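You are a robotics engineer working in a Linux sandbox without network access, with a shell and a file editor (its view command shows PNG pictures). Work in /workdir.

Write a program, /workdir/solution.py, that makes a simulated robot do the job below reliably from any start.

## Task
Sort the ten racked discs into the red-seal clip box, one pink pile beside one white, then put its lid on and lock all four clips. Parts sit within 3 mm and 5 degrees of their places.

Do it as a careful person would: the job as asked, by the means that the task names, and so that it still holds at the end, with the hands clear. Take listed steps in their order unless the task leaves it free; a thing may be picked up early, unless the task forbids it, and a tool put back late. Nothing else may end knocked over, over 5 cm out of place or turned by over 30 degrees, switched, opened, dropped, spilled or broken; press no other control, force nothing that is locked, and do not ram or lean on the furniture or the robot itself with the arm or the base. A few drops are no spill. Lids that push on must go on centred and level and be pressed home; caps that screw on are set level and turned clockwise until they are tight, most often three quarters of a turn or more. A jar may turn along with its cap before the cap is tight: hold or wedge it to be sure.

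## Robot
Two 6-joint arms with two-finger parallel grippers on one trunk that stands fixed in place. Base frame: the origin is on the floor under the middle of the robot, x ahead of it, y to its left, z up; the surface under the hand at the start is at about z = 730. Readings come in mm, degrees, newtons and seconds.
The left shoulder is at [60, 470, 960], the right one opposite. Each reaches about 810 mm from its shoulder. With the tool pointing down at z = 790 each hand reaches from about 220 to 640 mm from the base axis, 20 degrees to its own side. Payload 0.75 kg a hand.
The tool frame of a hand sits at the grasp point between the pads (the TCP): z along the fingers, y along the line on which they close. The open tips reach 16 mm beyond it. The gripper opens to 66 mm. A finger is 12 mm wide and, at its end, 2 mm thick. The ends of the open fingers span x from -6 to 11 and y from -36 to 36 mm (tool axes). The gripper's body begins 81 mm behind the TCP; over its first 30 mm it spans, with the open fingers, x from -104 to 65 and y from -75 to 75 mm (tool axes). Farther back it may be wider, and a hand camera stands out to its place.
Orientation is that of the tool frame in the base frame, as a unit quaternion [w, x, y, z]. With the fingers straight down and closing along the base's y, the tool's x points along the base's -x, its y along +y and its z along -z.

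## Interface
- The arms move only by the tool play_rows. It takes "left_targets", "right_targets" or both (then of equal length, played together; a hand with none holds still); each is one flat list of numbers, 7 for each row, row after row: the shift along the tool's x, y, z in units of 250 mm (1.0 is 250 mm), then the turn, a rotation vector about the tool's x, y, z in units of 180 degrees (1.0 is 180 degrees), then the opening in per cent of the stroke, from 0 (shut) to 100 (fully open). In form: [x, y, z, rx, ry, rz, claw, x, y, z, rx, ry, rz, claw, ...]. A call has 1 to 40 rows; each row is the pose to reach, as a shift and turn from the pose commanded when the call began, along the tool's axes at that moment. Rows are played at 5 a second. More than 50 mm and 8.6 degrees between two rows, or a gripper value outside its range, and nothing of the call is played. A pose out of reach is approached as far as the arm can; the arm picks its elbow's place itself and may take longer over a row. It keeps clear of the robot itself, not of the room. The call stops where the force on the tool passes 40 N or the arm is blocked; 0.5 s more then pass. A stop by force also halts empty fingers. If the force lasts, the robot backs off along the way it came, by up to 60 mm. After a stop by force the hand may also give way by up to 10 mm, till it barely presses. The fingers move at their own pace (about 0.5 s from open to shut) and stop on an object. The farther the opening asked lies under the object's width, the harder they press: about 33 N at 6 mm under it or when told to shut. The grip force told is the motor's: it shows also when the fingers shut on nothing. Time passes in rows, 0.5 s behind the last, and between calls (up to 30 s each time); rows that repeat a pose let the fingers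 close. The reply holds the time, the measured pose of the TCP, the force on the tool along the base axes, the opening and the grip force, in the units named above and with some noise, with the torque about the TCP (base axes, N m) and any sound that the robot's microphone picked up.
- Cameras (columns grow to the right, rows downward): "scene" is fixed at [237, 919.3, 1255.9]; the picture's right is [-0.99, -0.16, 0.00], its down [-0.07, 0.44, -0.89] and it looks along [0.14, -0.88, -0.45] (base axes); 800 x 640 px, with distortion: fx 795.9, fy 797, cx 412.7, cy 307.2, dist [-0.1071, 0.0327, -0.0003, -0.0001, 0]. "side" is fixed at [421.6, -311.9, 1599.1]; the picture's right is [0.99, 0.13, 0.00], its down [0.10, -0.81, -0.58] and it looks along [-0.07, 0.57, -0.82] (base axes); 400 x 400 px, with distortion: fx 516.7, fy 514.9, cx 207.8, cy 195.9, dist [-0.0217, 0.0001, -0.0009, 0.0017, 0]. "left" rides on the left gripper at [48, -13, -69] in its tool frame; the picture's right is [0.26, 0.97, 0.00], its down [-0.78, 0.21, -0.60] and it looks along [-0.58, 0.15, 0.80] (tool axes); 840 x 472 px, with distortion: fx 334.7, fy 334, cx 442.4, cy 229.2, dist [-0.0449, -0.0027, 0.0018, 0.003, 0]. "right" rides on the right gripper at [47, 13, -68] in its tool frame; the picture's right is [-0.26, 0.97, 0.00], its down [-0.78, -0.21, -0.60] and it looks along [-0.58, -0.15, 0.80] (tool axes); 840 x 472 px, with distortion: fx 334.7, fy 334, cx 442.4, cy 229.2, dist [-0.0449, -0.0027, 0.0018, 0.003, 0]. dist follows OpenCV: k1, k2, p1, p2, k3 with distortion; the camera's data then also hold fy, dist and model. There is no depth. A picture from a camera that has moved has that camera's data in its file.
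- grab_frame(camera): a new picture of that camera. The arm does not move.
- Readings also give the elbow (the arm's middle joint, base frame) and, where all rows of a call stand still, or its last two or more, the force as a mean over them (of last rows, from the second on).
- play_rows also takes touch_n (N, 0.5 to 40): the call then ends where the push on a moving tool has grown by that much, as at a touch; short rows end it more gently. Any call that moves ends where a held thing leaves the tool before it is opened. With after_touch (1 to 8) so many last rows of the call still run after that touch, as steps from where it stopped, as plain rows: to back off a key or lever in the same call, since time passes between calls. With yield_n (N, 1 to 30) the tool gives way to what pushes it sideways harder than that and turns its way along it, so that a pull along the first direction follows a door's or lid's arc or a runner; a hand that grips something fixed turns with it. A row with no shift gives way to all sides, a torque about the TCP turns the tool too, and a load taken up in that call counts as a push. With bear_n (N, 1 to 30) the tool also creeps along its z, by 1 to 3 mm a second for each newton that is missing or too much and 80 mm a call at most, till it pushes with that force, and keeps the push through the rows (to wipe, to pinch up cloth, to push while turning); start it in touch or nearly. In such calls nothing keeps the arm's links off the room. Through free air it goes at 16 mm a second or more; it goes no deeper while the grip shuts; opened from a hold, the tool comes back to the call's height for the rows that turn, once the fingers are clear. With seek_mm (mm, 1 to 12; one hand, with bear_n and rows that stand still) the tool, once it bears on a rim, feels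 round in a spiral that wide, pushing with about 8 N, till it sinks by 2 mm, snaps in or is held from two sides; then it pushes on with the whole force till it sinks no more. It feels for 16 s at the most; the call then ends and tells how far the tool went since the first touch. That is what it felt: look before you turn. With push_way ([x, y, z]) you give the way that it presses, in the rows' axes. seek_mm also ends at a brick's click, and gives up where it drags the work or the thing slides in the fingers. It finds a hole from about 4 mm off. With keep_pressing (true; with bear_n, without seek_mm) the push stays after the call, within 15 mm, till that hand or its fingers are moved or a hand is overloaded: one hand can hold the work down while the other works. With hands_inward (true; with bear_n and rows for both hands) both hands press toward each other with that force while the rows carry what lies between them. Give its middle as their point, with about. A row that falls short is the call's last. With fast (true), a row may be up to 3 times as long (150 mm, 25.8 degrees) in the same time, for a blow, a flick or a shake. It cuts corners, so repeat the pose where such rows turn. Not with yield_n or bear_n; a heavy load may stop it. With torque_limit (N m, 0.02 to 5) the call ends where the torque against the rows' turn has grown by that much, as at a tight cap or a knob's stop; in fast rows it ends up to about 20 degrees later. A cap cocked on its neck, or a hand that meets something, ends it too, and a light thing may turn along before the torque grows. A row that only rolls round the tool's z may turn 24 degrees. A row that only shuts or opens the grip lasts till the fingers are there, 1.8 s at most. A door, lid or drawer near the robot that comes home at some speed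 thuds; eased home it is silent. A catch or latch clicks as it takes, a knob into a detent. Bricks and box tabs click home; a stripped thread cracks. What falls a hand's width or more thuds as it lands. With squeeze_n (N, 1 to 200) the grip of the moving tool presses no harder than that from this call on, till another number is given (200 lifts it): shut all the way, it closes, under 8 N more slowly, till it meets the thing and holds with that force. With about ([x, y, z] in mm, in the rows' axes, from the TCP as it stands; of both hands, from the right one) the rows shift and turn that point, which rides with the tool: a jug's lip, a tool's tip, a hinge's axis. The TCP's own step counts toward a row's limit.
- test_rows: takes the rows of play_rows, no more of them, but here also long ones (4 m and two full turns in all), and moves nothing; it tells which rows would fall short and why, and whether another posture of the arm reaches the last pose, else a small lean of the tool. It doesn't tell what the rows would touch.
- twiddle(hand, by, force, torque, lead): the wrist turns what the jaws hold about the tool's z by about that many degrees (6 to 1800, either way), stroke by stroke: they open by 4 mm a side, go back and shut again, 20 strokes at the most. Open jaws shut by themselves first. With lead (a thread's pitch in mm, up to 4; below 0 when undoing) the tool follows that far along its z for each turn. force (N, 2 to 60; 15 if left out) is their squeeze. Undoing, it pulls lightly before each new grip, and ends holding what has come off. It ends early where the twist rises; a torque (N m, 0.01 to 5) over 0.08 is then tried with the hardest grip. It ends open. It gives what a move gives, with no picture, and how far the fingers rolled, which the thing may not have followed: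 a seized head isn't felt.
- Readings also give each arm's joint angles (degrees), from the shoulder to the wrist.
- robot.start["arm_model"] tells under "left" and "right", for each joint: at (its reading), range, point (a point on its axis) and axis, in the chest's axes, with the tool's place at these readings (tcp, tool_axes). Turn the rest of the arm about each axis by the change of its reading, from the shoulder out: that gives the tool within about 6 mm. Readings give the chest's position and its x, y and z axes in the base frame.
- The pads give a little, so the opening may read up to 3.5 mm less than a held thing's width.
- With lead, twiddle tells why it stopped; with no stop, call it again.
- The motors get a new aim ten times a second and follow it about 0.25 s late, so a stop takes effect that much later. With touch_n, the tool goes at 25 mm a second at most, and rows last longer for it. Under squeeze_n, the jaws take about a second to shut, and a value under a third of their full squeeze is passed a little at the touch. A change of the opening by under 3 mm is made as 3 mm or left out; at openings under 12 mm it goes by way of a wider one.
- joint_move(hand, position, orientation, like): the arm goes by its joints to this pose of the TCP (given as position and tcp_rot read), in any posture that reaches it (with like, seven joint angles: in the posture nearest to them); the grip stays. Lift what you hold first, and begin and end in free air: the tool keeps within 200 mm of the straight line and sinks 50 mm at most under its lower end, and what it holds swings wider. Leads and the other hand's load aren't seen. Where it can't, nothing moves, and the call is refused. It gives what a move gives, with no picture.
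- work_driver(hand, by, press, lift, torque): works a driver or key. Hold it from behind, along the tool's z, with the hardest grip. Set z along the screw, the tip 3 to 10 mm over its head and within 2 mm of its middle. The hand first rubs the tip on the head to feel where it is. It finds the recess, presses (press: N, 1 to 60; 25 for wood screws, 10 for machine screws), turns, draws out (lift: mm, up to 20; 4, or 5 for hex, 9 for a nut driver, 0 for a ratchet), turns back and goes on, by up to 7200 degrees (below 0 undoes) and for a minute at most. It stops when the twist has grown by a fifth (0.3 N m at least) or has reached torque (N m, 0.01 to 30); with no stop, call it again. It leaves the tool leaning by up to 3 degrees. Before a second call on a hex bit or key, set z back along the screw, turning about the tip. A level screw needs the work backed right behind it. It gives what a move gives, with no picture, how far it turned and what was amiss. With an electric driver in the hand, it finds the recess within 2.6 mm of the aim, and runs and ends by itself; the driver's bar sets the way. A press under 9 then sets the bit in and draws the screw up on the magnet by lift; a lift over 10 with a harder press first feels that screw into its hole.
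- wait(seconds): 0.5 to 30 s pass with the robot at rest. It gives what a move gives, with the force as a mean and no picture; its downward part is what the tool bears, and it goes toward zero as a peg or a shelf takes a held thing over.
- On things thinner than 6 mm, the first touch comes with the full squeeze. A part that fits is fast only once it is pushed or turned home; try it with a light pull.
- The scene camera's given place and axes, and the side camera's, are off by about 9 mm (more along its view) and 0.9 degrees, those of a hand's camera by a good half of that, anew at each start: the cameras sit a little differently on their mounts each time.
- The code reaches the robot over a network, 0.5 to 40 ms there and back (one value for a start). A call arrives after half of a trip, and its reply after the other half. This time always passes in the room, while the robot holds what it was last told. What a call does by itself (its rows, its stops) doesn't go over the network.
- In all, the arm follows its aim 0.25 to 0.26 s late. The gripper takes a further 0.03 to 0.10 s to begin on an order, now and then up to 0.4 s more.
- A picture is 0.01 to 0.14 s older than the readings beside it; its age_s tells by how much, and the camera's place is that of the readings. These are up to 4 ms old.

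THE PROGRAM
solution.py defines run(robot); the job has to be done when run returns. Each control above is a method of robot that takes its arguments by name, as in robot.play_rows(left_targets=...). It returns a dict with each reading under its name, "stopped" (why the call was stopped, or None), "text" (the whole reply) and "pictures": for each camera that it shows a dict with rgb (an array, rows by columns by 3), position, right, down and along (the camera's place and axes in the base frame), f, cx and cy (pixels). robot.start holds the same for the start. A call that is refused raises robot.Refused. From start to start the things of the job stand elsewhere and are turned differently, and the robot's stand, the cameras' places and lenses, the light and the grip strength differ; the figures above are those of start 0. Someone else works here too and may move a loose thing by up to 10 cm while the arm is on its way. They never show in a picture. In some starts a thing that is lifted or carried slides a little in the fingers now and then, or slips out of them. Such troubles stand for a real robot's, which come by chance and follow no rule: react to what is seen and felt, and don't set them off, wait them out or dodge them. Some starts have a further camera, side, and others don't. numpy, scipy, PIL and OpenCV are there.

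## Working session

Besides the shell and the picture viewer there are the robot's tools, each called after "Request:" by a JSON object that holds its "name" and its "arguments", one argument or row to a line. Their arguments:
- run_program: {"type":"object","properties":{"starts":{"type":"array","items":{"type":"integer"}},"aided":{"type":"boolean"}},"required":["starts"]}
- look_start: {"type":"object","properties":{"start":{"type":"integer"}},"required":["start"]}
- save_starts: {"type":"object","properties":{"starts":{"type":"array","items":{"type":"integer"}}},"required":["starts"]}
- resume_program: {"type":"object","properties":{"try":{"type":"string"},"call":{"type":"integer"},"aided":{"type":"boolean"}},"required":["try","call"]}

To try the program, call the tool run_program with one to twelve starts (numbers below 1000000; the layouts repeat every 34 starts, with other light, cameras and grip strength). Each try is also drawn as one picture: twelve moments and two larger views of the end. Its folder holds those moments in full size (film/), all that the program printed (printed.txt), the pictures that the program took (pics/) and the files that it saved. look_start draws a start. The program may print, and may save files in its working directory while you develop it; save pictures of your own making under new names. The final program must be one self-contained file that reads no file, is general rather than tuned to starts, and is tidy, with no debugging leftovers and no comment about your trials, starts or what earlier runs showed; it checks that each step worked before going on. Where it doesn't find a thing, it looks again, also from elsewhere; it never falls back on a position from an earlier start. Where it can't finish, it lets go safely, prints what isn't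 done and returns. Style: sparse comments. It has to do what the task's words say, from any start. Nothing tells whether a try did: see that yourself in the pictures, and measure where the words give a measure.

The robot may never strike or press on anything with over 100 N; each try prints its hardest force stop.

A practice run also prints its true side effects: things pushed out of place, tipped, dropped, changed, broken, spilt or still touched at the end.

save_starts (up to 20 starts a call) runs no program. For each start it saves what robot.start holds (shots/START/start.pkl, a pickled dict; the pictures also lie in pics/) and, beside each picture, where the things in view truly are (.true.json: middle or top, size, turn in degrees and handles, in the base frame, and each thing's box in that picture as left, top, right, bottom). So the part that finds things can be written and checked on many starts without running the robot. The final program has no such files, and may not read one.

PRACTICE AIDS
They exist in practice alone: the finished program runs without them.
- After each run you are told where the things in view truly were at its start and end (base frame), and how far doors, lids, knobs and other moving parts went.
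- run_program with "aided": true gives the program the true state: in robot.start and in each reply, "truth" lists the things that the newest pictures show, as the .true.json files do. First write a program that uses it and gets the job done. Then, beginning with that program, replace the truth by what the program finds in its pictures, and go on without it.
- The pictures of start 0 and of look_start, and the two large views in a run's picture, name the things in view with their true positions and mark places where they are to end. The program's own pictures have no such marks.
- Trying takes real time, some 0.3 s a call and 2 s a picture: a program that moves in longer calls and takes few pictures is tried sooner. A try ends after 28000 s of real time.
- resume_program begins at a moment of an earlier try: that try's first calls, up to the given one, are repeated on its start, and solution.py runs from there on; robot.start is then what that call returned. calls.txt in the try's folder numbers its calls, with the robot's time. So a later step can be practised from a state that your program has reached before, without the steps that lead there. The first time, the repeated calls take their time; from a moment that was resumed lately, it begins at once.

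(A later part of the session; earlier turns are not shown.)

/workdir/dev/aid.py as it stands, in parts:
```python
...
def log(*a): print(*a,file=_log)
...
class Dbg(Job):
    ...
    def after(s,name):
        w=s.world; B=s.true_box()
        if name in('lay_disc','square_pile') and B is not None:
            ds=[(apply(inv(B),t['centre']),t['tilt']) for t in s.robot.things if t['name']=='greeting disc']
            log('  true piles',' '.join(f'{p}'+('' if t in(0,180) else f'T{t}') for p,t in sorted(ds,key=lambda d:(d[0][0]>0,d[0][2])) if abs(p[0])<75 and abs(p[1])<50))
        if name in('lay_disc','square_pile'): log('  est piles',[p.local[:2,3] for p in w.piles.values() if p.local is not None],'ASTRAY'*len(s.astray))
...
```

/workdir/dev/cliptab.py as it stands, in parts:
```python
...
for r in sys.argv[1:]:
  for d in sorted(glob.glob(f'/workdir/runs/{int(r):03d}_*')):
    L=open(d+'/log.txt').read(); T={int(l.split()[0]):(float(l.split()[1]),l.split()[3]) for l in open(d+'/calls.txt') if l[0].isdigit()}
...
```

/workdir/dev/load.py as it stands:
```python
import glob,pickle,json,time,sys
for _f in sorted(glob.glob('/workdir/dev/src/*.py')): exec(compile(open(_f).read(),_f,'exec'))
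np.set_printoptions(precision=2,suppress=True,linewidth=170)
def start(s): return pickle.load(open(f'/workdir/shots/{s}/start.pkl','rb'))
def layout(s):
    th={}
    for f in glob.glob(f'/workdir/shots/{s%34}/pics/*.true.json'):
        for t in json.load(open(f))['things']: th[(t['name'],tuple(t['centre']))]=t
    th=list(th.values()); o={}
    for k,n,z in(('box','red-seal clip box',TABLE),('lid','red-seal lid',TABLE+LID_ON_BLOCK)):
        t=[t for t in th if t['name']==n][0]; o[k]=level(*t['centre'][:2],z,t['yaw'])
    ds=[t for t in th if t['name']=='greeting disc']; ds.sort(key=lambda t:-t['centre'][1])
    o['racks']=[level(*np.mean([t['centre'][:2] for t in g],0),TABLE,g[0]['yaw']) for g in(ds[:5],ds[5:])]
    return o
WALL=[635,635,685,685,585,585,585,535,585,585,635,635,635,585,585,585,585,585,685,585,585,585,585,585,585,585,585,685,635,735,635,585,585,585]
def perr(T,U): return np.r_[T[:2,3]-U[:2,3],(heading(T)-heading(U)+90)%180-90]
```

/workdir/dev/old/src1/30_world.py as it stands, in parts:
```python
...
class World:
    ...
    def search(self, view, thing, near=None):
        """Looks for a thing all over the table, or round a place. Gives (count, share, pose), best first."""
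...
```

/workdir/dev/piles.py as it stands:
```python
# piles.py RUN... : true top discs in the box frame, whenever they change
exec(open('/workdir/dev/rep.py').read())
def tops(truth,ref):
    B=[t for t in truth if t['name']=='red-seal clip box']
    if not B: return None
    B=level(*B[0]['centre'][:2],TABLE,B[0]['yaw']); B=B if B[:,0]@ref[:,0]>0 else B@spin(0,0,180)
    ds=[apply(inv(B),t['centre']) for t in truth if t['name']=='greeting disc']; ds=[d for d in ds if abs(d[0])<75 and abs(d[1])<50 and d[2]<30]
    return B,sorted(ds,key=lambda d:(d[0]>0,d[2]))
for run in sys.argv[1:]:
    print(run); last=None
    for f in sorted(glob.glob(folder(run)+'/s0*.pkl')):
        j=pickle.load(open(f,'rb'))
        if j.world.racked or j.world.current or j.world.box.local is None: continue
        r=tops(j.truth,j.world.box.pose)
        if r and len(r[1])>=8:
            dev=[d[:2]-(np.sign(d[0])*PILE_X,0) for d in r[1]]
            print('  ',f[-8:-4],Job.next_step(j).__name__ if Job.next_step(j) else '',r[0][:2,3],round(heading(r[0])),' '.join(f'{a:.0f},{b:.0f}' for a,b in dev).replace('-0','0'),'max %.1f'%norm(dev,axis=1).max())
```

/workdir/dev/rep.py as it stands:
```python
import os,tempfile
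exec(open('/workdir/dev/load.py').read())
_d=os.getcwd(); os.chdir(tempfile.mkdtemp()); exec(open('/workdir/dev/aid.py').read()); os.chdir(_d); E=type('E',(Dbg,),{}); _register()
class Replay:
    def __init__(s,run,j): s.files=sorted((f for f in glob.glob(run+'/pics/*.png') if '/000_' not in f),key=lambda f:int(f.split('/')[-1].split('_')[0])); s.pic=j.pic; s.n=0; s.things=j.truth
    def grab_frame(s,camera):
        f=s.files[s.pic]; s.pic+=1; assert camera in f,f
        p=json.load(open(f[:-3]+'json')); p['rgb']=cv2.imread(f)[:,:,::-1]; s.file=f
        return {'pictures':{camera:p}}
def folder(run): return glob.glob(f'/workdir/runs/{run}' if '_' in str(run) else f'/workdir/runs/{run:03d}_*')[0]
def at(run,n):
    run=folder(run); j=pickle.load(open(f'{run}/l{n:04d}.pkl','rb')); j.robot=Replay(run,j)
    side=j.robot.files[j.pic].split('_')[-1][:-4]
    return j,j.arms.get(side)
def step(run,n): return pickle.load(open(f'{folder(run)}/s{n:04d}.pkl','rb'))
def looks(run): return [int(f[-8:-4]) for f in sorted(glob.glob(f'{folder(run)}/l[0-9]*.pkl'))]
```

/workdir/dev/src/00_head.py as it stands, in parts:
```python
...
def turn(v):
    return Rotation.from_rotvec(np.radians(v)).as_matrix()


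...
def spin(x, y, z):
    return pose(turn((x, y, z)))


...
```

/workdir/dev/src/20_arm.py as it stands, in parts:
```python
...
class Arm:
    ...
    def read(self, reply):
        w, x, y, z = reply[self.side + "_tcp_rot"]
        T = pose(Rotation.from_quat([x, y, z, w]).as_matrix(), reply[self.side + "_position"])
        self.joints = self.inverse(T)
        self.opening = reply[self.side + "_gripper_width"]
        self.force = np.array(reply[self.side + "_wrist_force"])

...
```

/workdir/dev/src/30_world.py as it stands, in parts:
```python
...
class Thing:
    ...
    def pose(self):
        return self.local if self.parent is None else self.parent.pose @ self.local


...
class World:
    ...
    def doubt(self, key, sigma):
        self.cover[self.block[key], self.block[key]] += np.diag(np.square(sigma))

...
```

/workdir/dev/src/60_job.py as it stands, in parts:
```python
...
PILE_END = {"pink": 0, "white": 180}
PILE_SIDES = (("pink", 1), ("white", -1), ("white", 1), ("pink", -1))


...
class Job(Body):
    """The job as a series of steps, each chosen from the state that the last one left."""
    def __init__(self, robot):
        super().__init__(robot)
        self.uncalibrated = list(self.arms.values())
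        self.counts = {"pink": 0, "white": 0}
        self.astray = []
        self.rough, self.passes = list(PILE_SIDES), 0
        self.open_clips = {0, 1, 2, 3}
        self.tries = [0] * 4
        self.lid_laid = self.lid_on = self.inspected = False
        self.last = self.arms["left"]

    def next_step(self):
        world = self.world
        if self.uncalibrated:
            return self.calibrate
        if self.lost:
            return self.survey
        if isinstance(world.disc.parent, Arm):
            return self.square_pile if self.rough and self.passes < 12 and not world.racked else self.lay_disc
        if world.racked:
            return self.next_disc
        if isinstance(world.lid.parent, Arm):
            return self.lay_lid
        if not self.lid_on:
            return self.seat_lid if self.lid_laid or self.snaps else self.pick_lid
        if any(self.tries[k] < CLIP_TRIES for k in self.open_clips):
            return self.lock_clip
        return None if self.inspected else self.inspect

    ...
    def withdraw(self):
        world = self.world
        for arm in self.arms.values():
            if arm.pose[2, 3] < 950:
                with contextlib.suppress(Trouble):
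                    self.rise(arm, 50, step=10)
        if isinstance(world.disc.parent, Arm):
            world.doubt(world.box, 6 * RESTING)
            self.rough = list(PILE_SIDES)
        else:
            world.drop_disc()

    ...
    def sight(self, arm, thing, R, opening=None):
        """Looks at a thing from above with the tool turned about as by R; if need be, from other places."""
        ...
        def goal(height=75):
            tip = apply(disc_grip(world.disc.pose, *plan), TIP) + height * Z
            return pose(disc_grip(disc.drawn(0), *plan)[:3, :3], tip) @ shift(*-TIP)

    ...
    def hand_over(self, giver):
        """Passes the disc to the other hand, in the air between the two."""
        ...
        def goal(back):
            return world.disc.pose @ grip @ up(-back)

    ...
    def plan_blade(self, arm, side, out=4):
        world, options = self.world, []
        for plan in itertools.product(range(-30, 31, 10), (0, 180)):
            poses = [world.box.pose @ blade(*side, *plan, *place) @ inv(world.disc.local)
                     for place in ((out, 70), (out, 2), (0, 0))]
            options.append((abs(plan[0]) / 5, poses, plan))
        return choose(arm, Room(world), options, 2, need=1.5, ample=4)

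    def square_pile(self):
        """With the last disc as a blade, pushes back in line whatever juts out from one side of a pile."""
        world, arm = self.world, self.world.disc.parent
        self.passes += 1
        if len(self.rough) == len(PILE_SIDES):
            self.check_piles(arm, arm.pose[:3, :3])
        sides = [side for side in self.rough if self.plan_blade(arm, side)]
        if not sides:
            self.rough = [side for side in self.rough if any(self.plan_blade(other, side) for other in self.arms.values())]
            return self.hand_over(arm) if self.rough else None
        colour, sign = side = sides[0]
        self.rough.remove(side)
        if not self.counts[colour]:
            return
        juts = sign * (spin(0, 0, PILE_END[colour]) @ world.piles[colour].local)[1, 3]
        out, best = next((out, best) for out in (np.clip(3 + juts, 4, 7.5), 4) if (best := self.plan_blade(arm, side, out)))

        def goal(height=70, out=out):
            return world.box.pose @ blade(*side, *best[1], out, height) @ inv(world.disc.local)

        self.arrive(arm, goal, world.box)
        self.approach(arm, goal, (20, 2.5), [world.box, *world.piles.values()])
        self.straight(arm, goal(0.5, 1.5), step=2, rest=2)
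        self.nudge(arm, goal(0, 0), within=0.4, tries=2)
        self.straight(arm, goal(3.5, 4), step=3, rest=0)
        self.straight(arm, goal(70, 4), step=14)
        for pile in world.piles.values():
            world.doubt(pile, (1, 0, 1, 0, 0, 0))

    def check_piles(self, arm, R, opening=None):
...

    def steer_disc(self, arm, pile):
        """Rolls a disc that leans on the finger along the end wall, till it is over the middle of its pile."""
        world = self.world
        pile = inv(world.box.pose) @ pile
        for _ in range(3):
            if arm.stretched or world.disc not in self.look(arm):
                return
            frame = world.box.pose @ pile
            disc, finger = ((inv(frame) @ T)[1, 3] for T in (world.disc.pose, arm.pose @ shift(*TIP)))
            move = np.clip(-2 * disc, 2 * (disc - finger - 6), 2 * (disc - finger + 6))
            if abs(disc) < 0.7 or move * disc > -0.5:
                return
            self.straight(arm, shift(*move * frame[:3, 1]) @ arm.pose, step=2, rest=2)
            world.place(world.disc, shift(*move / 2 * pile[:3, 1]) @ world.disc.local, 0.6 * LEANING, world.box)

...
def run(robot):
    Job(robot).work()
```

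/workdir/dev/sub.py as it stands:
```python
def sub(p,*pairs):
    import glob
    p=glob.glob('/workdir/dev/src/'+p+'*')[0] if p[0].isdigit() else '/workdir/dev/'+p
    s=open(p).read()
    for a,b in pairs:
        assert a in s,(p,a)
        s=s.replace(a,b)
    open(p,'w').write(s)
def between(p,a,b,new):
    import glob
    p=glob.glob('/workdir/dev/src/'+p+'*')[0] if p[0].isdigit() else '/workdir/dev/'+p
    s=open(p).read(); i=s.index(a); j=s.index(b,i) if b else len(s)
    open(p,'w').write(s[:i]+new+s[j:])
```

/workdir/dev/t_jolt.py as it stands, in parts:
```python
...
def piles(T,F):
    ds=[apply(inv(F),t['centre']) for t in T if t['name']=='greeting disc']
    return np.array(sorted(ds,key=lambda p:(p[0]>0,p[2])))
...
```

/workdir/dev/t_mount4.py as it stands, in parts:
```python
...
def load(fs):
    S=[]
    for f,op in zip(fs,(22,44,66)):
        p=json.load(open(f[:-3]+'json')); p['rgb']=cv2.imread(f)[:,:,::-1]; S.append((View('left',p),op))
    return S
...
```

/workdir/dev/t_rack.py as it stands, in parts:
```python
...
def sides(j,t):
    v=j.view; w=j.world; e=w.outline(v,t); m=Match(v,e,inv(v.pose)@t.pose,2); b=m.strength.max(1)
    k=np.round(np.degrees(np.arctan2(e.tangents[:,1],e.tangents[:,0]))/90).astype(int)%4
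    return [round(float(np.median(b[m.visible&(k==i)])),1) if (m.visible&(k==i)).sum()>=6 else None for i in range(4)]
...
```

```bash
cd /workdir; cat dev/sumr.py; python3 dev/sumr.py 113 | cut -c1-260; for s in 178 186; do grep -A60 "square_pile" runs/113_start$s/log.txt | grep "^==\|true piles\|est piles\|inbox" | cut -c1-330 | sed 's/wall=.*//; s/corr.*held/held/' | head -34; done
```

```text
# sumr.py RUN : one short block per start
exec(open('/workdir/dev/rep.py').read())
exec(open('/workdir/dev/piles.py').read().split('for run in')[0].split('\n',2)[2])
for d in sorted(glob.glob(f'/workdir/runs/{int(sys.argv[1]):03d}_*')):
    if sys.argv[2:] and d.split('start')[-1] not in sys.argv[2:]: continue
    L=open(d+'/log.txt').read().split('\n'); steps=[l for l in L if l.startswith('==')]
    print(d.split('/')[-1],'steps',len(steps),' '.join(steps[-1].split()[1:4]),'misfit',[l.split()[1] for l in L if 'misfit' in l][::1],'heard',re.findall(r"heard: ([a-z, ]+)",' '.join(L)))
    n=''
    for l in L:
        if l.startswith('=='): n=' '.join(l.split()[1:3])
        if 'TROUBLE' in l or 'Error' in l: print('    ',n,l[:110])
    o=[]; last=None
    for f in sorted(glob.glob(d+'/s0*.pkl')):
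        j=pickle.load(open(f,'rb'))
        if j.world.racked or j.world.current or j.world.box.local is None: continue
        r=tops(j.truth,j.world.box.pose)
        if r and len(r[1])>=8:
            dev=[p[:2]-(np.sign(p[0])*PILE_X,0) for p in r[1]]; mv='' if last is None else '(%.0fmm %.0fd)'%gap(last,r[0]); last=r[0]
            o.append(f'{Job.next_step(j).__name__[:6] if Job.next_step(j) else ""}{mv}:{norm(dev,axis=1).max():.1f}')
            if len(o)==1: first=dev
    if o: print('    ',' '.join(o)); [print('      ',' '.join(f'{a:.0f},{b:.0f}' for a,b in x).replace('-0','0')) for x in (first,dev)]
113_start161 steps 35 #556 inspect t=680 misfit ['2.9', '0.9', '0.9'] heard ['snap', 'click', 'click', 'click', 'click']
     pick_l:1.0 lay_li(0mm 0d):1.0 seat_l(0mm 0d):1.0 lock_c(0mm 0d):1.0 lock_c(1mm 0d):2.2 lock_c(1mm 0d):2.0 lock_c(1mm 0d):1.0 inspec(1mm 0d):1.0
       1,1 0,0 -1,1 -1,-1 0,0 1,-1 0,0 0,0 0,0 -1,-1
       1,1 -1,1 -1,1 -1,-1 0,0 0,0 0,0 0,0 0,0 -1,-1
113_start175 steps 35 #596 inspect t=734 misfit ['3.0', '4.0', '0.9'] heard ['snap', 'click', 'click', 'click', 'click']
     pick_l:1.6 lay_li(0mm 0d):1.6 seat_l(0mm 0d):1.6 lock_c(1mm 1d):2.0 lock_c(0mm 1d):2.6 lock_c(0mm 1d):1.8 lock_c(1mm 0d):1.8 inspec(1mm 0d):2.4
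       -1,0 0,1 0,1 0,1 1,0 1,0 1,0 1,0 1,0 1,1
       -1,1 0,2 0,2 0,1 1,1 1,1 1,1 1,1 1,1 1,2
113_start178 steps 35 #610 inspect t=732 misfit ['4.2', '1.3'] heard ['snap', 'click', 'click', 'click', 'click']
     pick_l:4.7 lay_li(0mm 0d):4.7 seat_l(0mm 0d):4.7 lock_c(1mm 0d):4.7 lock_c(1mm 1d):4.7 lock_c(2mm 0d):4.7 lock_c(6mm 5d):8.4 inspec(1mm 0d):8.4
       0,2 1,3 0,2 -1,5 1,0 0,-1 1,0 0,0 1,0 -1,0
       -1,-8 0,-8 -1,-8 -1,-6 -1,-6 -1,-6 -1,-6 -2,-5 -1,-4 -3,-4
113_start179 steps 28 #447 next_disc t=556 misfit [] heard []
     #363 next_disc TROUBLE the disc was lost from sight
     #374 next_disc TROUBLE the fingers came up empty
     #390 next_disc TROUBLE the fingers came up empty
     #405 next_disc TROUBLE the disc was lost from sight
     #414 next_disc TROUBLE the fingers came up empty
     #430 next_disc TROUBLE the fingers came up empty
     #447 next_disc TROUBLE the fingers came up empty
113_start181 steps 37 #597 inspect t=738 misfit ['6.9', '4.0', '0.8'] heard ['snap', 'click', 'click', 'click', 'click']
     #578 lock_clip TROUBLE the lid has moved
     pick_l:2.8 lay_li(0mm 0d):2.8 seat_l(0mm 0d):2.8 lock_c(0mm 0d):2.8 lock_c(2mm 1d):2.5 lock_c(22mm 2d):3.7 lock_c(13mm 2d):4.9 lock_c(20mm 1d):5.6 inspec(1mm 1d):5.4
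       -1,3 0,1 -1,0 -1,0 0,-1 -1,0 0,1 -1,0 0,2 1,2
       0,5 1,4 0,4 0,4 0,0 0,3 0,3 1,1 1,4 1,4
113_start182 steps 35 #597 inspect t=753 misfit ['3.9', '3.5', '3.5', '0.8', '1.0'] heard ['snap', 'click', 'click', 'click', 'click']
     pick_l:1.6 lay_li(0mm 0d):1.6 seat_l(0mm 0d):1.6 lock_c(1mm 180d):1.4 lock_c(2mm 0d):1.6 lock_c(14mm 0d):1.6 lock_c(17mm 13d):10.0 inspec(2mm 1d):9.9
       -1,1 -1,0 1,0 -1,0 1,0 0,0 1,0 1,0 -1,-1 0,-1
       1,-8 0,-8 1,-8 1,-8 0,-8 7,-7 0,-4 0,-4 1,-4 1,-4
113_start186 steps 35 #646 inspect t=795 misfit ['3.5', '3.7', '5.0', '4.9', '3.1', '0.6'] heard ['snap', 'click', 'click', 'click', 'click']
     pick_l:4.1 lay_li(0mm 0d):4.1 seat_l(0mm 0d):4.1 lock_c(3mm 1d):4.7 lock_c(1mm 1d):3.9 lock_c(1mm 1d):4.5 lock_c(2mm 0d):4.5 inspec(1mm 0d):3.5
       0,1 0,1 1,1 1,1 0,4 0,1 0,3 1,3 0,2 0,0
       0,2 -1,1 1,0 0,1 0,3 0,2 0,3 1,2 0,2 0,-1
113_start187 steps 35 #579 inspect t=712 misfit ['3.4', '3.3', '0.5'] heard ['snap', 'click', 'click', 'click', 'click']
     pick_l:2.2 lay_li(0mm 0d):2.2 seat_l(0mm 0d):2.2 lock_c(4mm 25d):8.9 lock_c(1mm 0d):8.9 lock_c(2mm 0d):8.4 lock_c(0mm 0d):8.4 inspec(1mm 0d):8.4
       -1,1 0,0 0,0 -1,0 1,0 1,1 1,-1 -2,0 0,0 1,1
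       0,-7 0,-8 0,-8 0,-8 -1,-8 0,-7 -1,-8 -3,-8 -1,-8 -2,-8
113_start189 steps 36 #580 inspect t=718 misfit ['2.7', '0.3'] heard ['snap', 'click', 'click', 'click', 'click']
     pick_l:6.4 lay_li(0mm 0d):6.4 seat_l(0mm 0d):6.4 lock_c(2mm 0d):6.4 lock_c(0mm 0d):6.3 lock_c(1mm 0d):6.4 lock_c(0mm 0d):6.3 inspec(2mm 1d):5.7
       -1,-1 -1,0 -1,0 -1,0 0,-6 0,-6 0,-6 0,-6 -1,-5 -2,-3
       2,-1 2,0 2,0 2,0 1,-6 1,-6 1,-5 1,-6 1,-5 1,-2
113_start191 steps 35 #608 inspect t=770 misfit ['6.4', '0.4', '0.6'] heard ['snap', 'click', 'click', 'click', 'click']
     pick_l:2.0 lay_li(0mm 0d):2.0 seat_l(0mm 0d):2.0 lock_c(0mm 180d):2.0 lock_c(1mm 0d):1.9 lock_c(4mm 1d):2.5 lock_c(0mm 0d):2.7 inspec(1mm 1d):2.3
       0,0 -1,-1 0,2 0,0 0,0 0,-1 0,1 -2,0 0,0 1,2
       0,1 0,1 -1,-1 2,1 0,1 -1,-1 1,1 1,1 1,-2 0,1
== #383 square_pile t=450 
  #385 r t0.5 o0.3 held[ 3.3 -0.  33.4 -0. ] inbox[-31.   33.3 172. ] err[-0.4  0.4  0. ]
  #388 r t0.8 o0.3 held[ 3.2 -0.  33.4 -0. ] inbox[ 34.1  36.6 106.6] err[-0.4  0.3 -0.4]
  #393 r t1.1 o0.3 held[ 3.2 -0.  33.4 -0. ] inbox[33.4 39.1 56.1] err[-0.5  0.7  0.1]
  #398 r t1.0 o0.3 held[ 3.2 -0.1 33.4 -0. ] inbox[32.3 36.5 40.5] err[-0.   0.9 -0.5]
  true piles [-35.4  -1.6   3. ] [-34.7  -0.9   5. ] [-35.4  -1.6   6. ] [-35.3   1.2   7. ] [36.1 -0.6  3. ] [36.1 -0.6  5. ] [36.1 -0.6  6. ] [35.4  1.6  7. ] [36.1  0.9  9. ] [32.4 35.7 41. ]T86
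  est piles [array([36. ,  1.1]), array([-36.1,   0.4])] 
== #405 square_pile t=475 
  #407 r t0.9 o0.3 held[ 3.2 -0.1 33.5 -0. ] inbox[-33.3  37.5 105.8] err[-0.6  1.  -0.2]
  #412 r t1.1 o0.3 held[ 3.2 -0.1 33.5 -0. ] inbox[-33.4  38.   57.6] err[-0.   0.8 -0.4]
  #417 r t0.9 o0.3 held[ 3.3 -0.1 33.6 -0. ] inbox[-33.   36.9  38.9] err[-0.3  0.4 -0.1]
  true piles [-35.4  -1.6   3. ] [-34.7  -0.9   5. ] [-35.4  -1.6   6. ] [-35.3   1.2   7. ] [-32.7  36.5  39. ]T86 [36.1 -0.6  3. ] [36.1 -0.6  5. ] [36.1 -0.6  6. ] [35.4  0.2  7. ] [36.1 -0.6  9. ]
  est piles [array([35.3,  1.3]), array([-35.9,   0.5])] 
== #426 square_pile t=497 
  #428 r t0.1 o0.3 held[ 3.2 -0.1 33.6 -0. ] inbox[-35.6 -38.8 104.3] err[-0.3 -0.4 -0.7]
  #430 r t0.8 o0.3 held[ 3.2 -0.1 33.7 -0. ] inbox[-41.5   6.6 174.8] err[-0.7 -0.5 -0.2]
  #433 r t0.1 o0.3 held[ 3.2 -0.1 33.7 -0. ] inbox[-32.1 -38.2 104.5] err[-0.3 -0.4 -0.5]
  #437 r t0.8 o0.3 held[ 3.2 -0.1 33.8 -0.1] inbox[-33.6 -38.4  56.3] err[-0.4 -0.7 -0.7]
  #442 r t0.7 o0.3 held[ 3.2 -0.1 33.8 -0.1] inbox[-35.4 -38.5  42.4] err[ 0.6 -0.7 -0.6]
  true piles [-36.2  -1.6   3. ] [-35.5  -1.    5. ] [-35.5  -1.    6. ] [-36.1   1.2   7. ] [-36.  -37.8  43. ]T95 [35.4 -0.4  3. ] [35.4 -0.4  5. ] [35.4 -0.4  6. ] [34.7  0.3  7. ] [35.4 -0.4  9. ]
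  est piles [array([35.5,  0.7]), array([-35.6,   1. ])] 
== #451 square_pile t=523 
  #453 r t0.1 o0.3 held[ 3.3 -0.1 33.8 -0.1] inbox[ 32.3 -35.9 101.2] err[ 1.4 -1.9  0.2]
  #455 r t1.0 o0.3 held[ 3.2 -0.1 33.9 -0.1] inbox[-58.7   9.1 165.1] err[-0.  -3.5 -0.9]
  #458 r t0.7 o0.3 held[ 3.2 -0.1 33.9 -0.1] inbox[ 33.6 -36.9 101.6] err[ 1.4 -1.3 -0.4]
  #463 r t0.5 o0.3 held[ 3.2 -0.1 34.  -0.1] inbox[ 33.1 -39.   59. ] err[ 1.  -0.6 -1. ]
  #468 r t0.1 o0.3 held[ 3.2 -0.2 34.  -0.1] inbox[ 35.  -37.6  41.7] err[ 0.7  0.3 -1.3]
  true piles [-35.3   2.5   3. ] [-34.5   3.1   5. ] [-35.3   2.5   6. ] [-35.8   4.6   7. ] [36.1 -0.4  3. ] [35.4 -1.1  5. ] [36.1 -0.4  6. ] [35.5  0.4  7. ] [36.1 -0.4  9. ] [ 34.2 -37.8  43. ]T94
  est piles [array([35.6, -0.2]), array([-35.8,   2.3])] 
== #476 lay_disc t=549 
  #478 r t0.5 o0.3 held[ 3.2 -0.2 34.  -0.1] inbox[ 41.5   0.9 117.8] err[ 0.3 -0.5 -1.2]
  #483 r t0.8 o0.3 held[ 3.3 -0.2 34.1 -0.1] inbox[49.6 -2.1 63.1] err[ 0.2 -0.1 -0.9]
  #486 r t1.3 o0.3 held[ 3.3 -0.2 34.2 -0.1] inbox[52.8  0.8 42.8] err[-0.4 -0.5 -1.2]
  true piles [-35.3   2.5   3. ] [-34.5   3.1   5. ] [-35.3   2.5   6. ] [-35.8   4.6   7. ] [36.1 -0.4  3. ] [35.4 -1.1  4. ] [36.1 -0.4  6. ] [35.5  0.4  7. ] [36.1 -0.4  9. ] [34.1  0.5 10. ]
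== #376 square_pile t=430 
  #378 r t0.6 o0.4 held[ 2.8 -0.1 33.6  0.1] inbox[  5.3 -32.  163.5] err[ 0.2  0.8 -0.5]
  #381 r t0.4 o0.4 held[ 2.9 -0.  33.6  0.1] inbox[ 33.8  37.8 105.1] err[ 1.7 -0.6 -0.9]
  #384 r t0.4 o0.4 held[ 2.9 -0.  33.6  0.1] inbox[33.4 37.5 56.7] err[ 0.4 -0.5 -0.3]
  #387 r t0.4 o0.4 held[ 2.8 -0.1 33.6  0.1] inbox[32.9 37.  38.7] err[ 0.2 -0.  -0.3]
  true piles [-35.7   1.3   3. ] [-36.1   0.4   5. ] [-34.5  -1.3   6. ] [-35.5  -0.9   7. ] [35.8  1.9  3. ] [34.8 -1.   5. ] [35.5  0.9  6. ] [36.1 -0.4  7. ] [34.8 -1.   9. ] [32.6 37.1 39. ]T86
  est piles [array([35.1, -1.4]), array([-34.8,  -0.7])] 
== #395 square_pile t=449 
  #397 r t0.4 o0.4 held[ 2.9 -0.1 33.6  0.1] inbox[-33.4  36.7 106.4] err[ 1.1 -0.3 -0.6]
  #400 r t0.5 o0.4 held[ 2.8 -0.1 33.6  0.1] inbox[-33.2  38.   57.4] err[ 0.9  0.1 -0.6]
  #404 r t0.4 o0.4 held[ 2.8 -0.1 33.6  0.1] inbox[-33.   37.   39.1] err[0.5 0.3 0.1]
  true piles [-35.7   1.3   3. ] [-36.1   0.4   5. ] [-34.5  -1.3   6. ] [-35.5  -0.9   7. ] [-33.5  36.7  39. ]T86 [35.8  1.9  3. ] [34.8 -1.   5. ] [35.1 -0.   6. ] [36.1 -0.4  7. ] [35.4 -2.2  9. ]
  est piles [array([33.9, -1.4]), array([-35.3,  -0.9])] 
== #411 square_pile t=464 
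  #413 r t0.4 o0.4 held[ 2.8 -0.1 33.6  0.1] inbox[-33.  -37.1 107. ] err[-0.3 -0.1  0. ]
  #417 r t0.4 o0.4 held[ 2.9 -0.1 33.6  0. ] inbox[-33.  -38.8  57.9] err[ 0.3  0.2 -0.1]
  #421 r t0.4 o0.4 held[ 2.8 -0.1 33.6  0. ] inbox[-34.1 -38.1  39.2] err[0.1 0.5 0.2]
  true piles [-36.1   0.4   3. ] [-35.5  -0.9   5. ] [-34.9  -2.2   6. ] [-35.8  -1.9   7. ] [-34.3 -38.6  39. ]T94 [35.8  1.9  3. ] [34.8 -1.   5. ] [35.1 -0.   6. ] [36.1 -0.4  7. ] [35.4 -2.2  9. ]
  est piles [array([32.4, -0.3]), array([-35.2,  -1.5])] 
== #430 square_pile t=482 
  #432 r t0.3 o0.4 held[ 2.8 -0.1 33.6  0. ] inbox[ 32.4 -38.  105.7] err[ 0.5  0.2 -1.3]
  #437 r t0.4 o0.4 held[ 2.9 -0.1 33.6  0. ] inbox[ 34.1 -37.9  56.5] err[ 0.   0.  -1.5]
  #442 r t0.3 o0.4 held[ 2.9 -0.1 33.5  0. ] inbox[ 33.4 -37.7  39.3] err[ 0.2 -0.1 -0.7]
  true piles [-36.1   0.4   3. ] [-36.1   0.4   5. ] [-35.1   0.    6. ] [-35.1   0.    7. ] [35.5  0.9  3. ] [34.4 -1.9  5. ] [35.1 -0.   6. ] [36.1 -0.4  7. ] [35.4 -2.2  9. ] [ 33.1 -37.6  40. ]T94
  est piles [array([34.1, -1.2]), array([-35.3,  -0.8])] 
== #448 lay_disc t=499 
  #450 r t0.8 o0.4 held[ 2.8 -0.1 33.6  0. ] inbox[ 41.1   0.7 118.9] err[-0.7 -0.  -1.1]
  #455 r t0.8 o0.4 held[ 2.8 -0.1 33.7  0. ] inbox[50.6 -0.8 65.5] err[-0.3 -0.3 -0.5]
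  #458 r t1.0 o0.4 held[ 2.8 -0.1 33.7  0. ] inbox[52.  -0.7 44. ] err[0.1 0.1 0. ]
  true piles [-35.7   1.3   3. ] [-35.7   1.3   5. ] [-34.8   1.    6. ] [-34.8   1.    7. ] [35.5  4.1  3. ] [35.5  0.9  4. ] [35.2  3.2  6. ] [36.1  2.8  7. ] [35.8  1.9  9. ] [35.1 -0.  10. ]
  est piles [array([35.2, -0.3]), array([-35.1,  -0. ])] 
== #469 pick_lid t=524 
== #487 lay_lid t=543 
== #505 seat_lid t=571 
```

```bash
cd /workdir; grep -l "square_pile" runs/*/log.txt | sed 's#runs/##; s#_start.*##' | uniq -c | tr '\n' ';'; cat dev/piles.py | head -30
```

```text
     12 104;      9 113;# piles.py RUN... : true top discs in the box frame, whenever they change
exec(open('/workdir/dev/rep.py').read())
def tops(truth,ref):
    B=[t for t in truth if t['name']=='red-seal clip box']
    if not B: return None
    B=level(*B[0]['centre'][:2],TABLE,B[0]['yaw']); B=B if B[:,0]@ref[:,0]>0 else B@spin(0,0,180)
    ds=[apply(inv(B),t['centre']) for t in truth if t['name']=='greeting disc']; ds=[d for d in ds if abs(d[0])<75 and abs(d[1])<50 and d[2]<30]
    return B,sorted(ds,key=lambda d:(d[0]>0,d[2]))
for run in sys.argv[1:]:
    print(run); last=None
    for f in sorted(glob.glob(folder(run)+'/s0*.pkl')):
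        j=pickle.load(open(f,'rb'))
        if j.world.racked or j.world.current or j.world.box.local is None: continue
        r=tops(j.truth,j.world.box.pose)
        if r and len(r[1])>=8:
            dev=[d[:2]-(np.sign(d[0])*PILE_X,0) for d in r[1]]
            print('  ',f[-8:-4],Job.next_step(j).__name__ if Job.next_step(j) else '',r[0][:2,3],round(heading(r[0])),' '.join(f'{a:.0f},{b:.0f}' for a,b in dev).replace('-0','0'),'max %.1f'%norm(dev,axis=1).max())
```

```bash
cd /workdir; cat > dev/t_blade.py <<'E'
exec(open('/workdir/dev/rep.py').read())
exec(open('/workdir/dev/piles.py').read().split('for run in')[0].split('\n',2)[2])
def ys(j):
    r=tops(j.truth,j.world.box.pose)
    if not r: return None
    return {c:[d[1] for d in r[1] if d[0]*s>0 and d[2]<15] for c,s in(('pink',1),('white',-1))}
f=lambda v:' '.join(f'{x:.0f}' for x in v).replace('-0','0')
for d in sorted(sum((glob.glob(f'/workdir/runs/{int(r):03d}_*') for r in sys.argv[1:]),[])):
    est={'pink':{},'white':{}}; before=after=end=None; run=d.split('/')[-1]
    S=sorted(glob.glob(d+'/s0*.pkl')); names=[]
    for p in S:
        j=pickle.load(open(p,'rb')); n=Job.next_step(j); n=n.__name__ if n else ''
        if j.world.box.local is None: continue
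        if before is None:
            for c in est:
                if j.counts[c] and j.counts[c] not in est[c]: est[c][j.counts[c]]=j.world.piles[c].local[1,3]
        if n=='square_pile' and before is None:
            L=[x for x in looks(run) if x>int(p[-8:-4])]; before=ys(at(run,L[1])[0])
        if before and n=='lay_disc' and after is None:
            L=[x for x in looks(run) if x>int(p[-8:-4])]; after=ys(at(run,L[1])[0])
        if n=='pick_lid' and end is None: end=ys(j)
    if before and after and end:
        print(run[4:],' || '.join(f"est {f(est[c].values())} | true {f(before[c])} > {f(after[c])} > {f(end[c])}" for c in est))
E
python3 dev/t_blade.py 104 113
```

```text
start164 est 0 0 1 0 0 | true 0 1 0 0 -1 > 0 0 0 0 -1 > 0 0 0 0 -1 0 || est 0 0 0 2 | true 1 1 0 1 > 1 1 0 1 > 1 1 0 1
start165 est 1 2 1 2 2 | true 1 2 1 0 1 > 0 1 0 0 1 > 0 1 0 0 1 1 || est 0 0 0 -1 | true 1 1 1 0 > 0 1 1 0 > 0 1 1 0
start166 est -1 -1 -1 1 0 | true -1 1 -1 1 2 > 1 2 0 2 2 > 0 2 0 2 2 3 || est 1 1 0 0 | true 1 1 1 0 > 1 1 1 0 > 1 1 1 0
start167 est 0 1 1 1 1 | true -1 0 1 0 0 > 0 0 0 0 0 > 0 0 0 0 0 1 || est -1 0 1 1 | true 0 0 1 1 > 0 0 0 0 > 0 0 0 0
start168 est 1 1 1 1 1 | true 1 1 0 0 1 > 1 1 1 1 1 > 1 1 1 1 1 1 || est -1 -1 0 0 | true 0 1 1 1 > 2 2 2 2 > 2 2 2 2
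start169 est -1 -1 0 0 1 | true -1 0 -1 0 2 > 0 0 0 0 0 > 0 0 0 0 0 0 || est -1 0 0 1 | true 0 0 1 2 > 0 0 1 1 > 0 0 1 1
start170 est 0 0 0 0 1 | true -1 -1 -1 0 2 > -1 -1 -1 0 2 > -1 -1 -1 0 2 2 || est 1 0 0 0 | true 1 -1 0 -1 > 1 0 0 1 > 1 0 0 1
start171 est 0 0 -1 0 0 | true 1 1 1 0 0 > 1 1 1 0 0 > 0 1 0 0 0 1 || est 1 0 0 0 | true 1 1 1 1 > 1 1 1 1 > 1 1 1 1
start172 est 0 0 0 0 1 | true -1 0 0 0 1 > 0 1 1 1 1 > 0 1 1 1 1 1 || est -1 -1 -2 0 | true 0 1 -1 2 > -2 -1 -1 0 > -2 -1 -1 0
start173 est 1 1 0 0 1 | true 1 1 1 1 1 > 0 -1 -1 -1 0 > 0 0 -1 0 0 0 || est 0 1 1 0 | true 0 2 1 0 > -1 0 0 -1 > -1 0 -1 -1
start174 est 1 0 1 0 1 | true 2 0 1 1 2 > 1 0 1 -1 0 > 1 0 0 0 0 1 || est 0 1 1 0 | true -1 1 0 0 > -1 0 0 0 > -1 -1 -1 -1
start175 est 0 0 0 0 2 | true 0 2 1 1 3 > 1 2 1 2 2 > 1 2 1 2 2 2 || est -1 0 2 1 | true 0 1 3 3 > 0 2 2 1 > 0 2 2 1
start161 est 0 -1 0 1 0 | true 0 -1 -1 0 0 > 0 -1 0 0 0 > 0 -1 0 0 0 -1 || est 0 0 0 1 | true 2 2 1 1 > 1 0 1 -1 > 1 0 1 -1
start175 est 0 0 0 0 0 | true 0 0 0 0 0 > 0 0 0 0 0 > 0 0 0 0 0 1 || est -1 1 1 1 | true -1 1 1 -1 > 0 1 1 1 > 0 1 1 1
start178 est -1 0 -1 1 1 | true -1 -1 -1 2 1 > 0 -1 0 0 0 > 0 -1 0 0 0 0 || est -1 -1 -1 0 | true -2 -1 -2 1 > 2 3 2 5 > 2 3 2 5
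start181 est -1 0 1 -1 0 | true -2 -1 0 -1 0 > 0 1 2 0 2 > -1 0 1 0 2 2 || est 2 0 0 0 | true 1 0 0 0 > 3 1 1 1 > 3 1 0 0
start182 est 0 0 0 1 1 | true -1 0 0 1 0 > 0 0 0 0 -1 > 0 0 0 0 -1 -1 || est 1 1 1 2 | true 1 1 1 1 > 1 0 0 0 > 1 0 0 0
start186 est 3 0 0 0 -1 | true 2 -1 1 0 -1 > 4 1 3 3 2 > 4 1 3 3 2 0 || est 1 1 -1 -1 | true 1 0 -1 -1 > 1 1 1 1 > 1 1 1 1
start187 est 1 1 0 0 0 | true 0 1 0 1 0 > 0 1 -1 0 0 > 0 1 -1 0 0 1 || est 0 -1 -1 -1 | true 0 0 0 0 > 1 0 0 0 > 1 0 0 0
start189 est -1 -1 0 0 -1 | true -2 -2 -1 -2 -1 > 1 1 2 1 2 > -6 -6 -6 -6 -5 -3 || est 0 0 1 1 | true -1 0 1 0 > -1 0 0 0 > -1 0 0 0
start191 est 0 0 0 0 -1 | true 1 0 2 0 0 > 0 0 2 0 0 > 0 -1 1 0 0 2 || est 0 0 2 0 | true 0 0 2 -1 > 0 0 2 0 > 0 -1 2 0
```

```bash
cd /workdir; awk '/^== .* lay_disc/{n++} n==10' runs/113_start189/log.txt | head -22 | cut -c1-330 | sed 's/wall=.*//; s/corr\[[^]]*\]//; s/Ebox\[[^]]*\]//; s/Elid\[[^]]*\]//'; grep -c lay_disc runs/113_start189/log.txt; grep "^==" runs/113_start189/log.txt | cut -c1-30 | sed -n '20,32p'
```

```text
== #454 lay_disc t=538 
  plan pink (np.float64(9.643208254769624), (0, 8, 0))
  #456 r t0.1 o0.2  box:86/86 lid:42/42 disc:29/32 P:50/50 W:60/60   held[ 3.5 -0.1 35.3 -0.1] inbox[ 50.6  -0.1 121.2] err[ 1.3 -0.2 -0.8]
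  #458 r t0.1 o0.2  box:67/67 disc:24/32 P:40/41 W:51/51  held[ 3.7 -0.1 35.3 -0.1] inbox[59.7 -0.1 67.5] err[ 0.4 -0.3 -0.5]
  #460 r t0.1 o0.2  box:43/46 disc:22/32 P:36/39 W:43/43  held[ 3.7 -0.1 35.4 -0.1] inbox[63.1 -0.4 47.7] err[ 0.8  0.1 -0.3]
  #467 r t0.1 o27.5  !r0:0/15 box:22/25 disc:36/36 P:15/15 W:26/27  LEAN[35.2  3.  17.1] slope14 finger-0.1 true[34.9  2.7 18. ]T14
  #469 r t0.2 o27.5  !r0:1/16 box:17/18 disc:36/36 !P:5/10 W:29/29  LEAN[35.2 -3.5 17.2] slope14 finger-6.9 true[34.5 -3.4 18. ]T14
  #471 r t0.2 o27.5  !r0:1/16 box:24/25 disc:35/35 P:16/20 W:27/27  LEAN[34.8  2.3 17.5] slope14 finger-0.8 true[33.9  2.6 18. ]T14
  #476 r t0.1 o65.5  r0:69/69 box:130/138 lid:108/108 P:38/54 W:60/60  
  true piles [-36.1  -0.8   3. ] [-36.2   0.2   5. ] [-36.2   0.2   6. ] [-36.2   0.2   7. ] [34.9 -6.4  3. ] [34.9 -6.4  4. ] [34.9 -6.4  6. ] [34.9 -6.4  7. ] [34.8 -5.4  9. ] [33.4 -2.5 10. ]
  est piles [array([34.1, -2.7]), array([-35.9,  -0.5])] 
== #476 pick_lid t=565 
  #479 l t0.1 o25.4  r0:22/22 r1:20/22 box:57/65 lid:94/95 W:20/31  
  #481 l t0.1 o25.4  r0:18/18 !r1:14/14 box:50/57 lid:85/85 W:22/33  
  #485 l t0.1 o25.4  r0:16/16 box:35/43 lid:74/79 W:22/33  
  #495 l t0.2 o15.7  r0:29/29 box:36/43 lid:73/73 W:10/10   heldlid[-17.4  81.8  21.2] tilt[-0.7 -0. ]
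== #495 lay_lid t=592 
  #497 l t0.1 o15.5  box:68/73 lid:44/72 P:26/26 W:50/60   heldlid[-17.4  81.9  20.9] tilt[-16.7  12.4]
  #499 l t0.1 o15.5  !r1:12/12 box:49/49 lid:70/73 P:25/36 W:44/45   heldlid[-16.6  81.8  17.2] tilt[-1.  -2.5]
  #501 l t0.1 o15.5  r1:36/36 lid:68/73  heldlid[-16.6  81.8  17. ] tilt[-0.5 -0.8]
  SCENE err[-0.6  0.2  3.5] yaw-0.8 tilt1.0 T3 -> err[-0.6  0.2  3.5] yaw-0.8 tilt1.0 T3 32 137 False
  #504 l t0.1 o15.5  r1:32/32 lid:56/72  heldlid[-16.6  81.8  17. ] tilt[-0.7 -0.6]
10
== #307 next_disc t=374 wall=5
== #324 next_disc t=400 wall=5
== #337 lay_disc t=413 wall=58
== #356 next_disc t=436 wall=5
== #373 square_pile t=454 wall
== #396 square_pile t=481 wall
== #416 square_pile t=500 wall
== #437 square_pile t=521 wall
== #454 lay_disc t=538 wall=58
== #476 pick_lid t=565 wall=58
== #495 lay_lid t=592 wall=587
== #511 seat_lid t=614 wall=58
== #532 lock_clip t=641 wall=5
```

```bash
cd /workdir; cat > dev/t_steer.py <<'E'
import re,glob,sys,numpy as np
R=[];F=[]
for d in sorted(sum((glob.glob(f'/workdir/runs/{int(r):03d}_*') for r in sys.argv[1:]),[])):
    for blk in open(d+'/log.txt').read().split('== ')[1:]:
        v=[(float(re.search(r'LEAN\[\s*(\S+)\s+(\S+)',l)[2]),float(re.search(r'finger(\S+)',l)[1])) for l in blk.split('\n') if 'LEAN' in l]
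        if v: F.append(v[0][0])
        for a,b in zip(v,v[1:]):
            if abs(b[1]-a[1])>1.5: R.append(((b[0]-a[0])/(b[1]-a[1]),abs(a[0]),(b[1]-a[1])/-a[0]))
R=np.array(R); print(len(F),'first |y| pct',np.percentile(np.abs(F),[25,50,75,90,97,100]).round(1))
print(len(R),'ratio',np.percentile(R[:,0],[3,10,25,50,75,90,97,100]).round(2),'finger gain',np.percentile(R[:,2],[10,50,90]).round(2))
E
python3 dev/t_steer.py 104 113
```

```text
218 first |y| pct [0.3 0.7 1.2 1.6 2.1 3. ]
79 ratio [0.12 0.33 0.42 0.5  0.53 0.59 0.84 1.11] finger gain [1.46 2.   3.  ]
```

```bash
cd /workdir; cat > /tmp/e.py <<'E'
exec(open('/workdir/dev/sub.py').read())
sub('60',
('''PILE_SIDES = (("pink", 1), ("white", -1), ("white", 1), ("pink", -1))\n''',''),
("        self.rough, self.passes = list(PILE_SIDES), 0\n","        self.juts, self.passes = {}, 0\n"),
("self.square_pile if self.rough and self.passes < 12 and","self.square_pile if self.juts and self.passes < 8 and"),
("            self.rough = list(PILE_SIDES)\n","            self.check_due = True\n"),
("            move = np.clip(-2 * disc, 2 * (disc - finger - 6), 2 * (disc - finger + 6))\n",
 "            move = np.clip(np.clip(-2 * disc, -3.5, 3.5), 2 * (disc - finger - 6), 2 * (disc - finger + 6))\n"),
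("        self.lid_laid = self.lid_on = self.inspected = False\n","        self.check_due = self.lid_laid = self.lid_on = self.inspected = False\n"),
('''        if isinstance(world.disc.parent, Arm):
            return self.square_pile''','''        if self.check_due:
            return self.recheck
        if isinstance(world.disc.parent, Arm):
            return self.square_pile'''),
)
between('60','        if len(self.rough) == len(PILE_SIDES):','        def goal(height=70, out=out):','''        sides = [side for side in self.juts if self.plan_blade(arm, side)]
        if not sides:
            self.juts = {side: juts for side, juts in self.juts.items()
                         if any(self.plan_blade(other, side) for other in self.arms.values())}
            return self.hand_over(arm) if self.juts else None
        side = sides[0]
        wide = np.clip(3 + self.juts.pop(side), 4, 7.5)
        out, best = next((out, best) for out in (wide, 4) if (best := self.plan_blade(arm, side, out)))

''')
between('60','''        for pile in world.piles.values():
            world.doubt(pile, (1, 0, 1, 0, 0, 0))
''','    def steer_disc','''        self.recheck()

    def recheck(self):
        """Looks at the piles after something may have touched them."""
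        self.check_due = False
        for pile in self.world.piles.values():
            self.world.doubt(pile, (2, 0, 2, 0, 0, 0))
        self.check_piles(self.last, self.last.pose[:3, :3])

    def check_piles(self, arm, R, opening=None):
        """Looks into the box, from several sides if need be, and notes the piles that jut out or are not seen."""
        world = self.world
        self.astray = [colour for colour, count in self.counts.items() if count]
        for yaw in (0, 50, -50):
            self.sight(arm, world.box, turn(yaw * Z) @ R, opening)
            for colour in list(self.astray):
                pile = world.piles[colour]
                if pile.count < 10 or pile.share < 0.35:
                    world.doubt(pile, (1, 0, 5, 0, 0, 0))
                    continue
                self.astray.remove(colour)
                y = (spin(0, 0, PILE_END[colour]) @ pile.local)[1, 3]
                if abs(y) > 2.3:
                    self.juts[colour, np.sign(y)] = max(abs(y), self.juts.get((colour, np.sign(y)), 0))
            if not self.astray:
                return

''')
E
python3 /tmp/e.py; grep -n "rough" dev/*.py dev/src/*.py | grep -v through | head; sed -n '/def square_pile/,/def steer_disc/p' dev/src/60_job.py
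```

```text
    def square_pile(self):
        """With the last disc as a blade, pushes back in line whatever juts out from one side of a pile."""
        world, arm = self.world, self.world.disc.parent
        self.passes += 1
        sides = [side for side in self.juts if self.plan_blade(arm, side)]
        if not sides:
            self.juts = {side: juts for side, juts in self.juts.items()
                         if any(self.plan_blade(other, side) for other in self.arms.values())}
            return self.hand_over(arm) if self.juts else None
        side = sides[0]
        wide = np.clip(3 + self.juts.pop(side), 4, 7.5)
        out, best = next((out, best) for out in (wide, 4) if (best := self.plan_blade(arm, side, out)))

        def goal(height=70, out=out):
            return world.box.pose @ blade(*side, *best[1], out, height) @ inv(world.disc.local)

        self.arrive(arm, goal, world.box)
        self.approach(arm, goal, (20, 2.5), [world.box, *world.piles.values()])
        self.straight(arm, goal(0.5, 1.5), step=2, rest=2)
        self.nudge(arm, goal(0, 0), within=0.4, tries=2)
        self.straight(arm, goal(3.5, 4), step=3, rest=0)
        self.straight(arm, goal(70, 4), step=14)
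        self.recheck()

    def recheck(self):
        """Looks at the piles after something may have touched them."""
        self.check_due = False
        for pile in self.world.piles.values():
            self.world.doubt(pile, (2, 0, 2, 0, 0, 0))
        self.check_piles(self.last, self.last.pose[:3, :3])

    def check_piles(self, arm, R, opening=None):
        """Looks into the box, from several sides if need be, and notes the piles that jut out or are not seen."""
        world = self.world
        self.astray = [colour for colour, count in self.counts.items() if count]
        for yaw in (0, 50, -50):
            self.sight(arm, world.box, turn(yaw * Z) @ R, opening)
            for colour in list(self.astray):
                pile = world.piles[colour]
                if pile.count < 10 or pile.share < 0.35:
                    world.doubt(pile, (1, 0, 5, 0, 0, 0))
                    continue
                self.astray.remove(colour)
                y = (spin(0, 0, PILE_END[colour]) @ pile.local)[1, 3]
                if abs(y) > 2.3:
                    self.juts[colour, np.sign(y)] = max(abs(y), self.juts.get((colour, np.sign(y)), 0))
            if not self.astray:
                return

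    def steer_disc(self, arm, pile):
```

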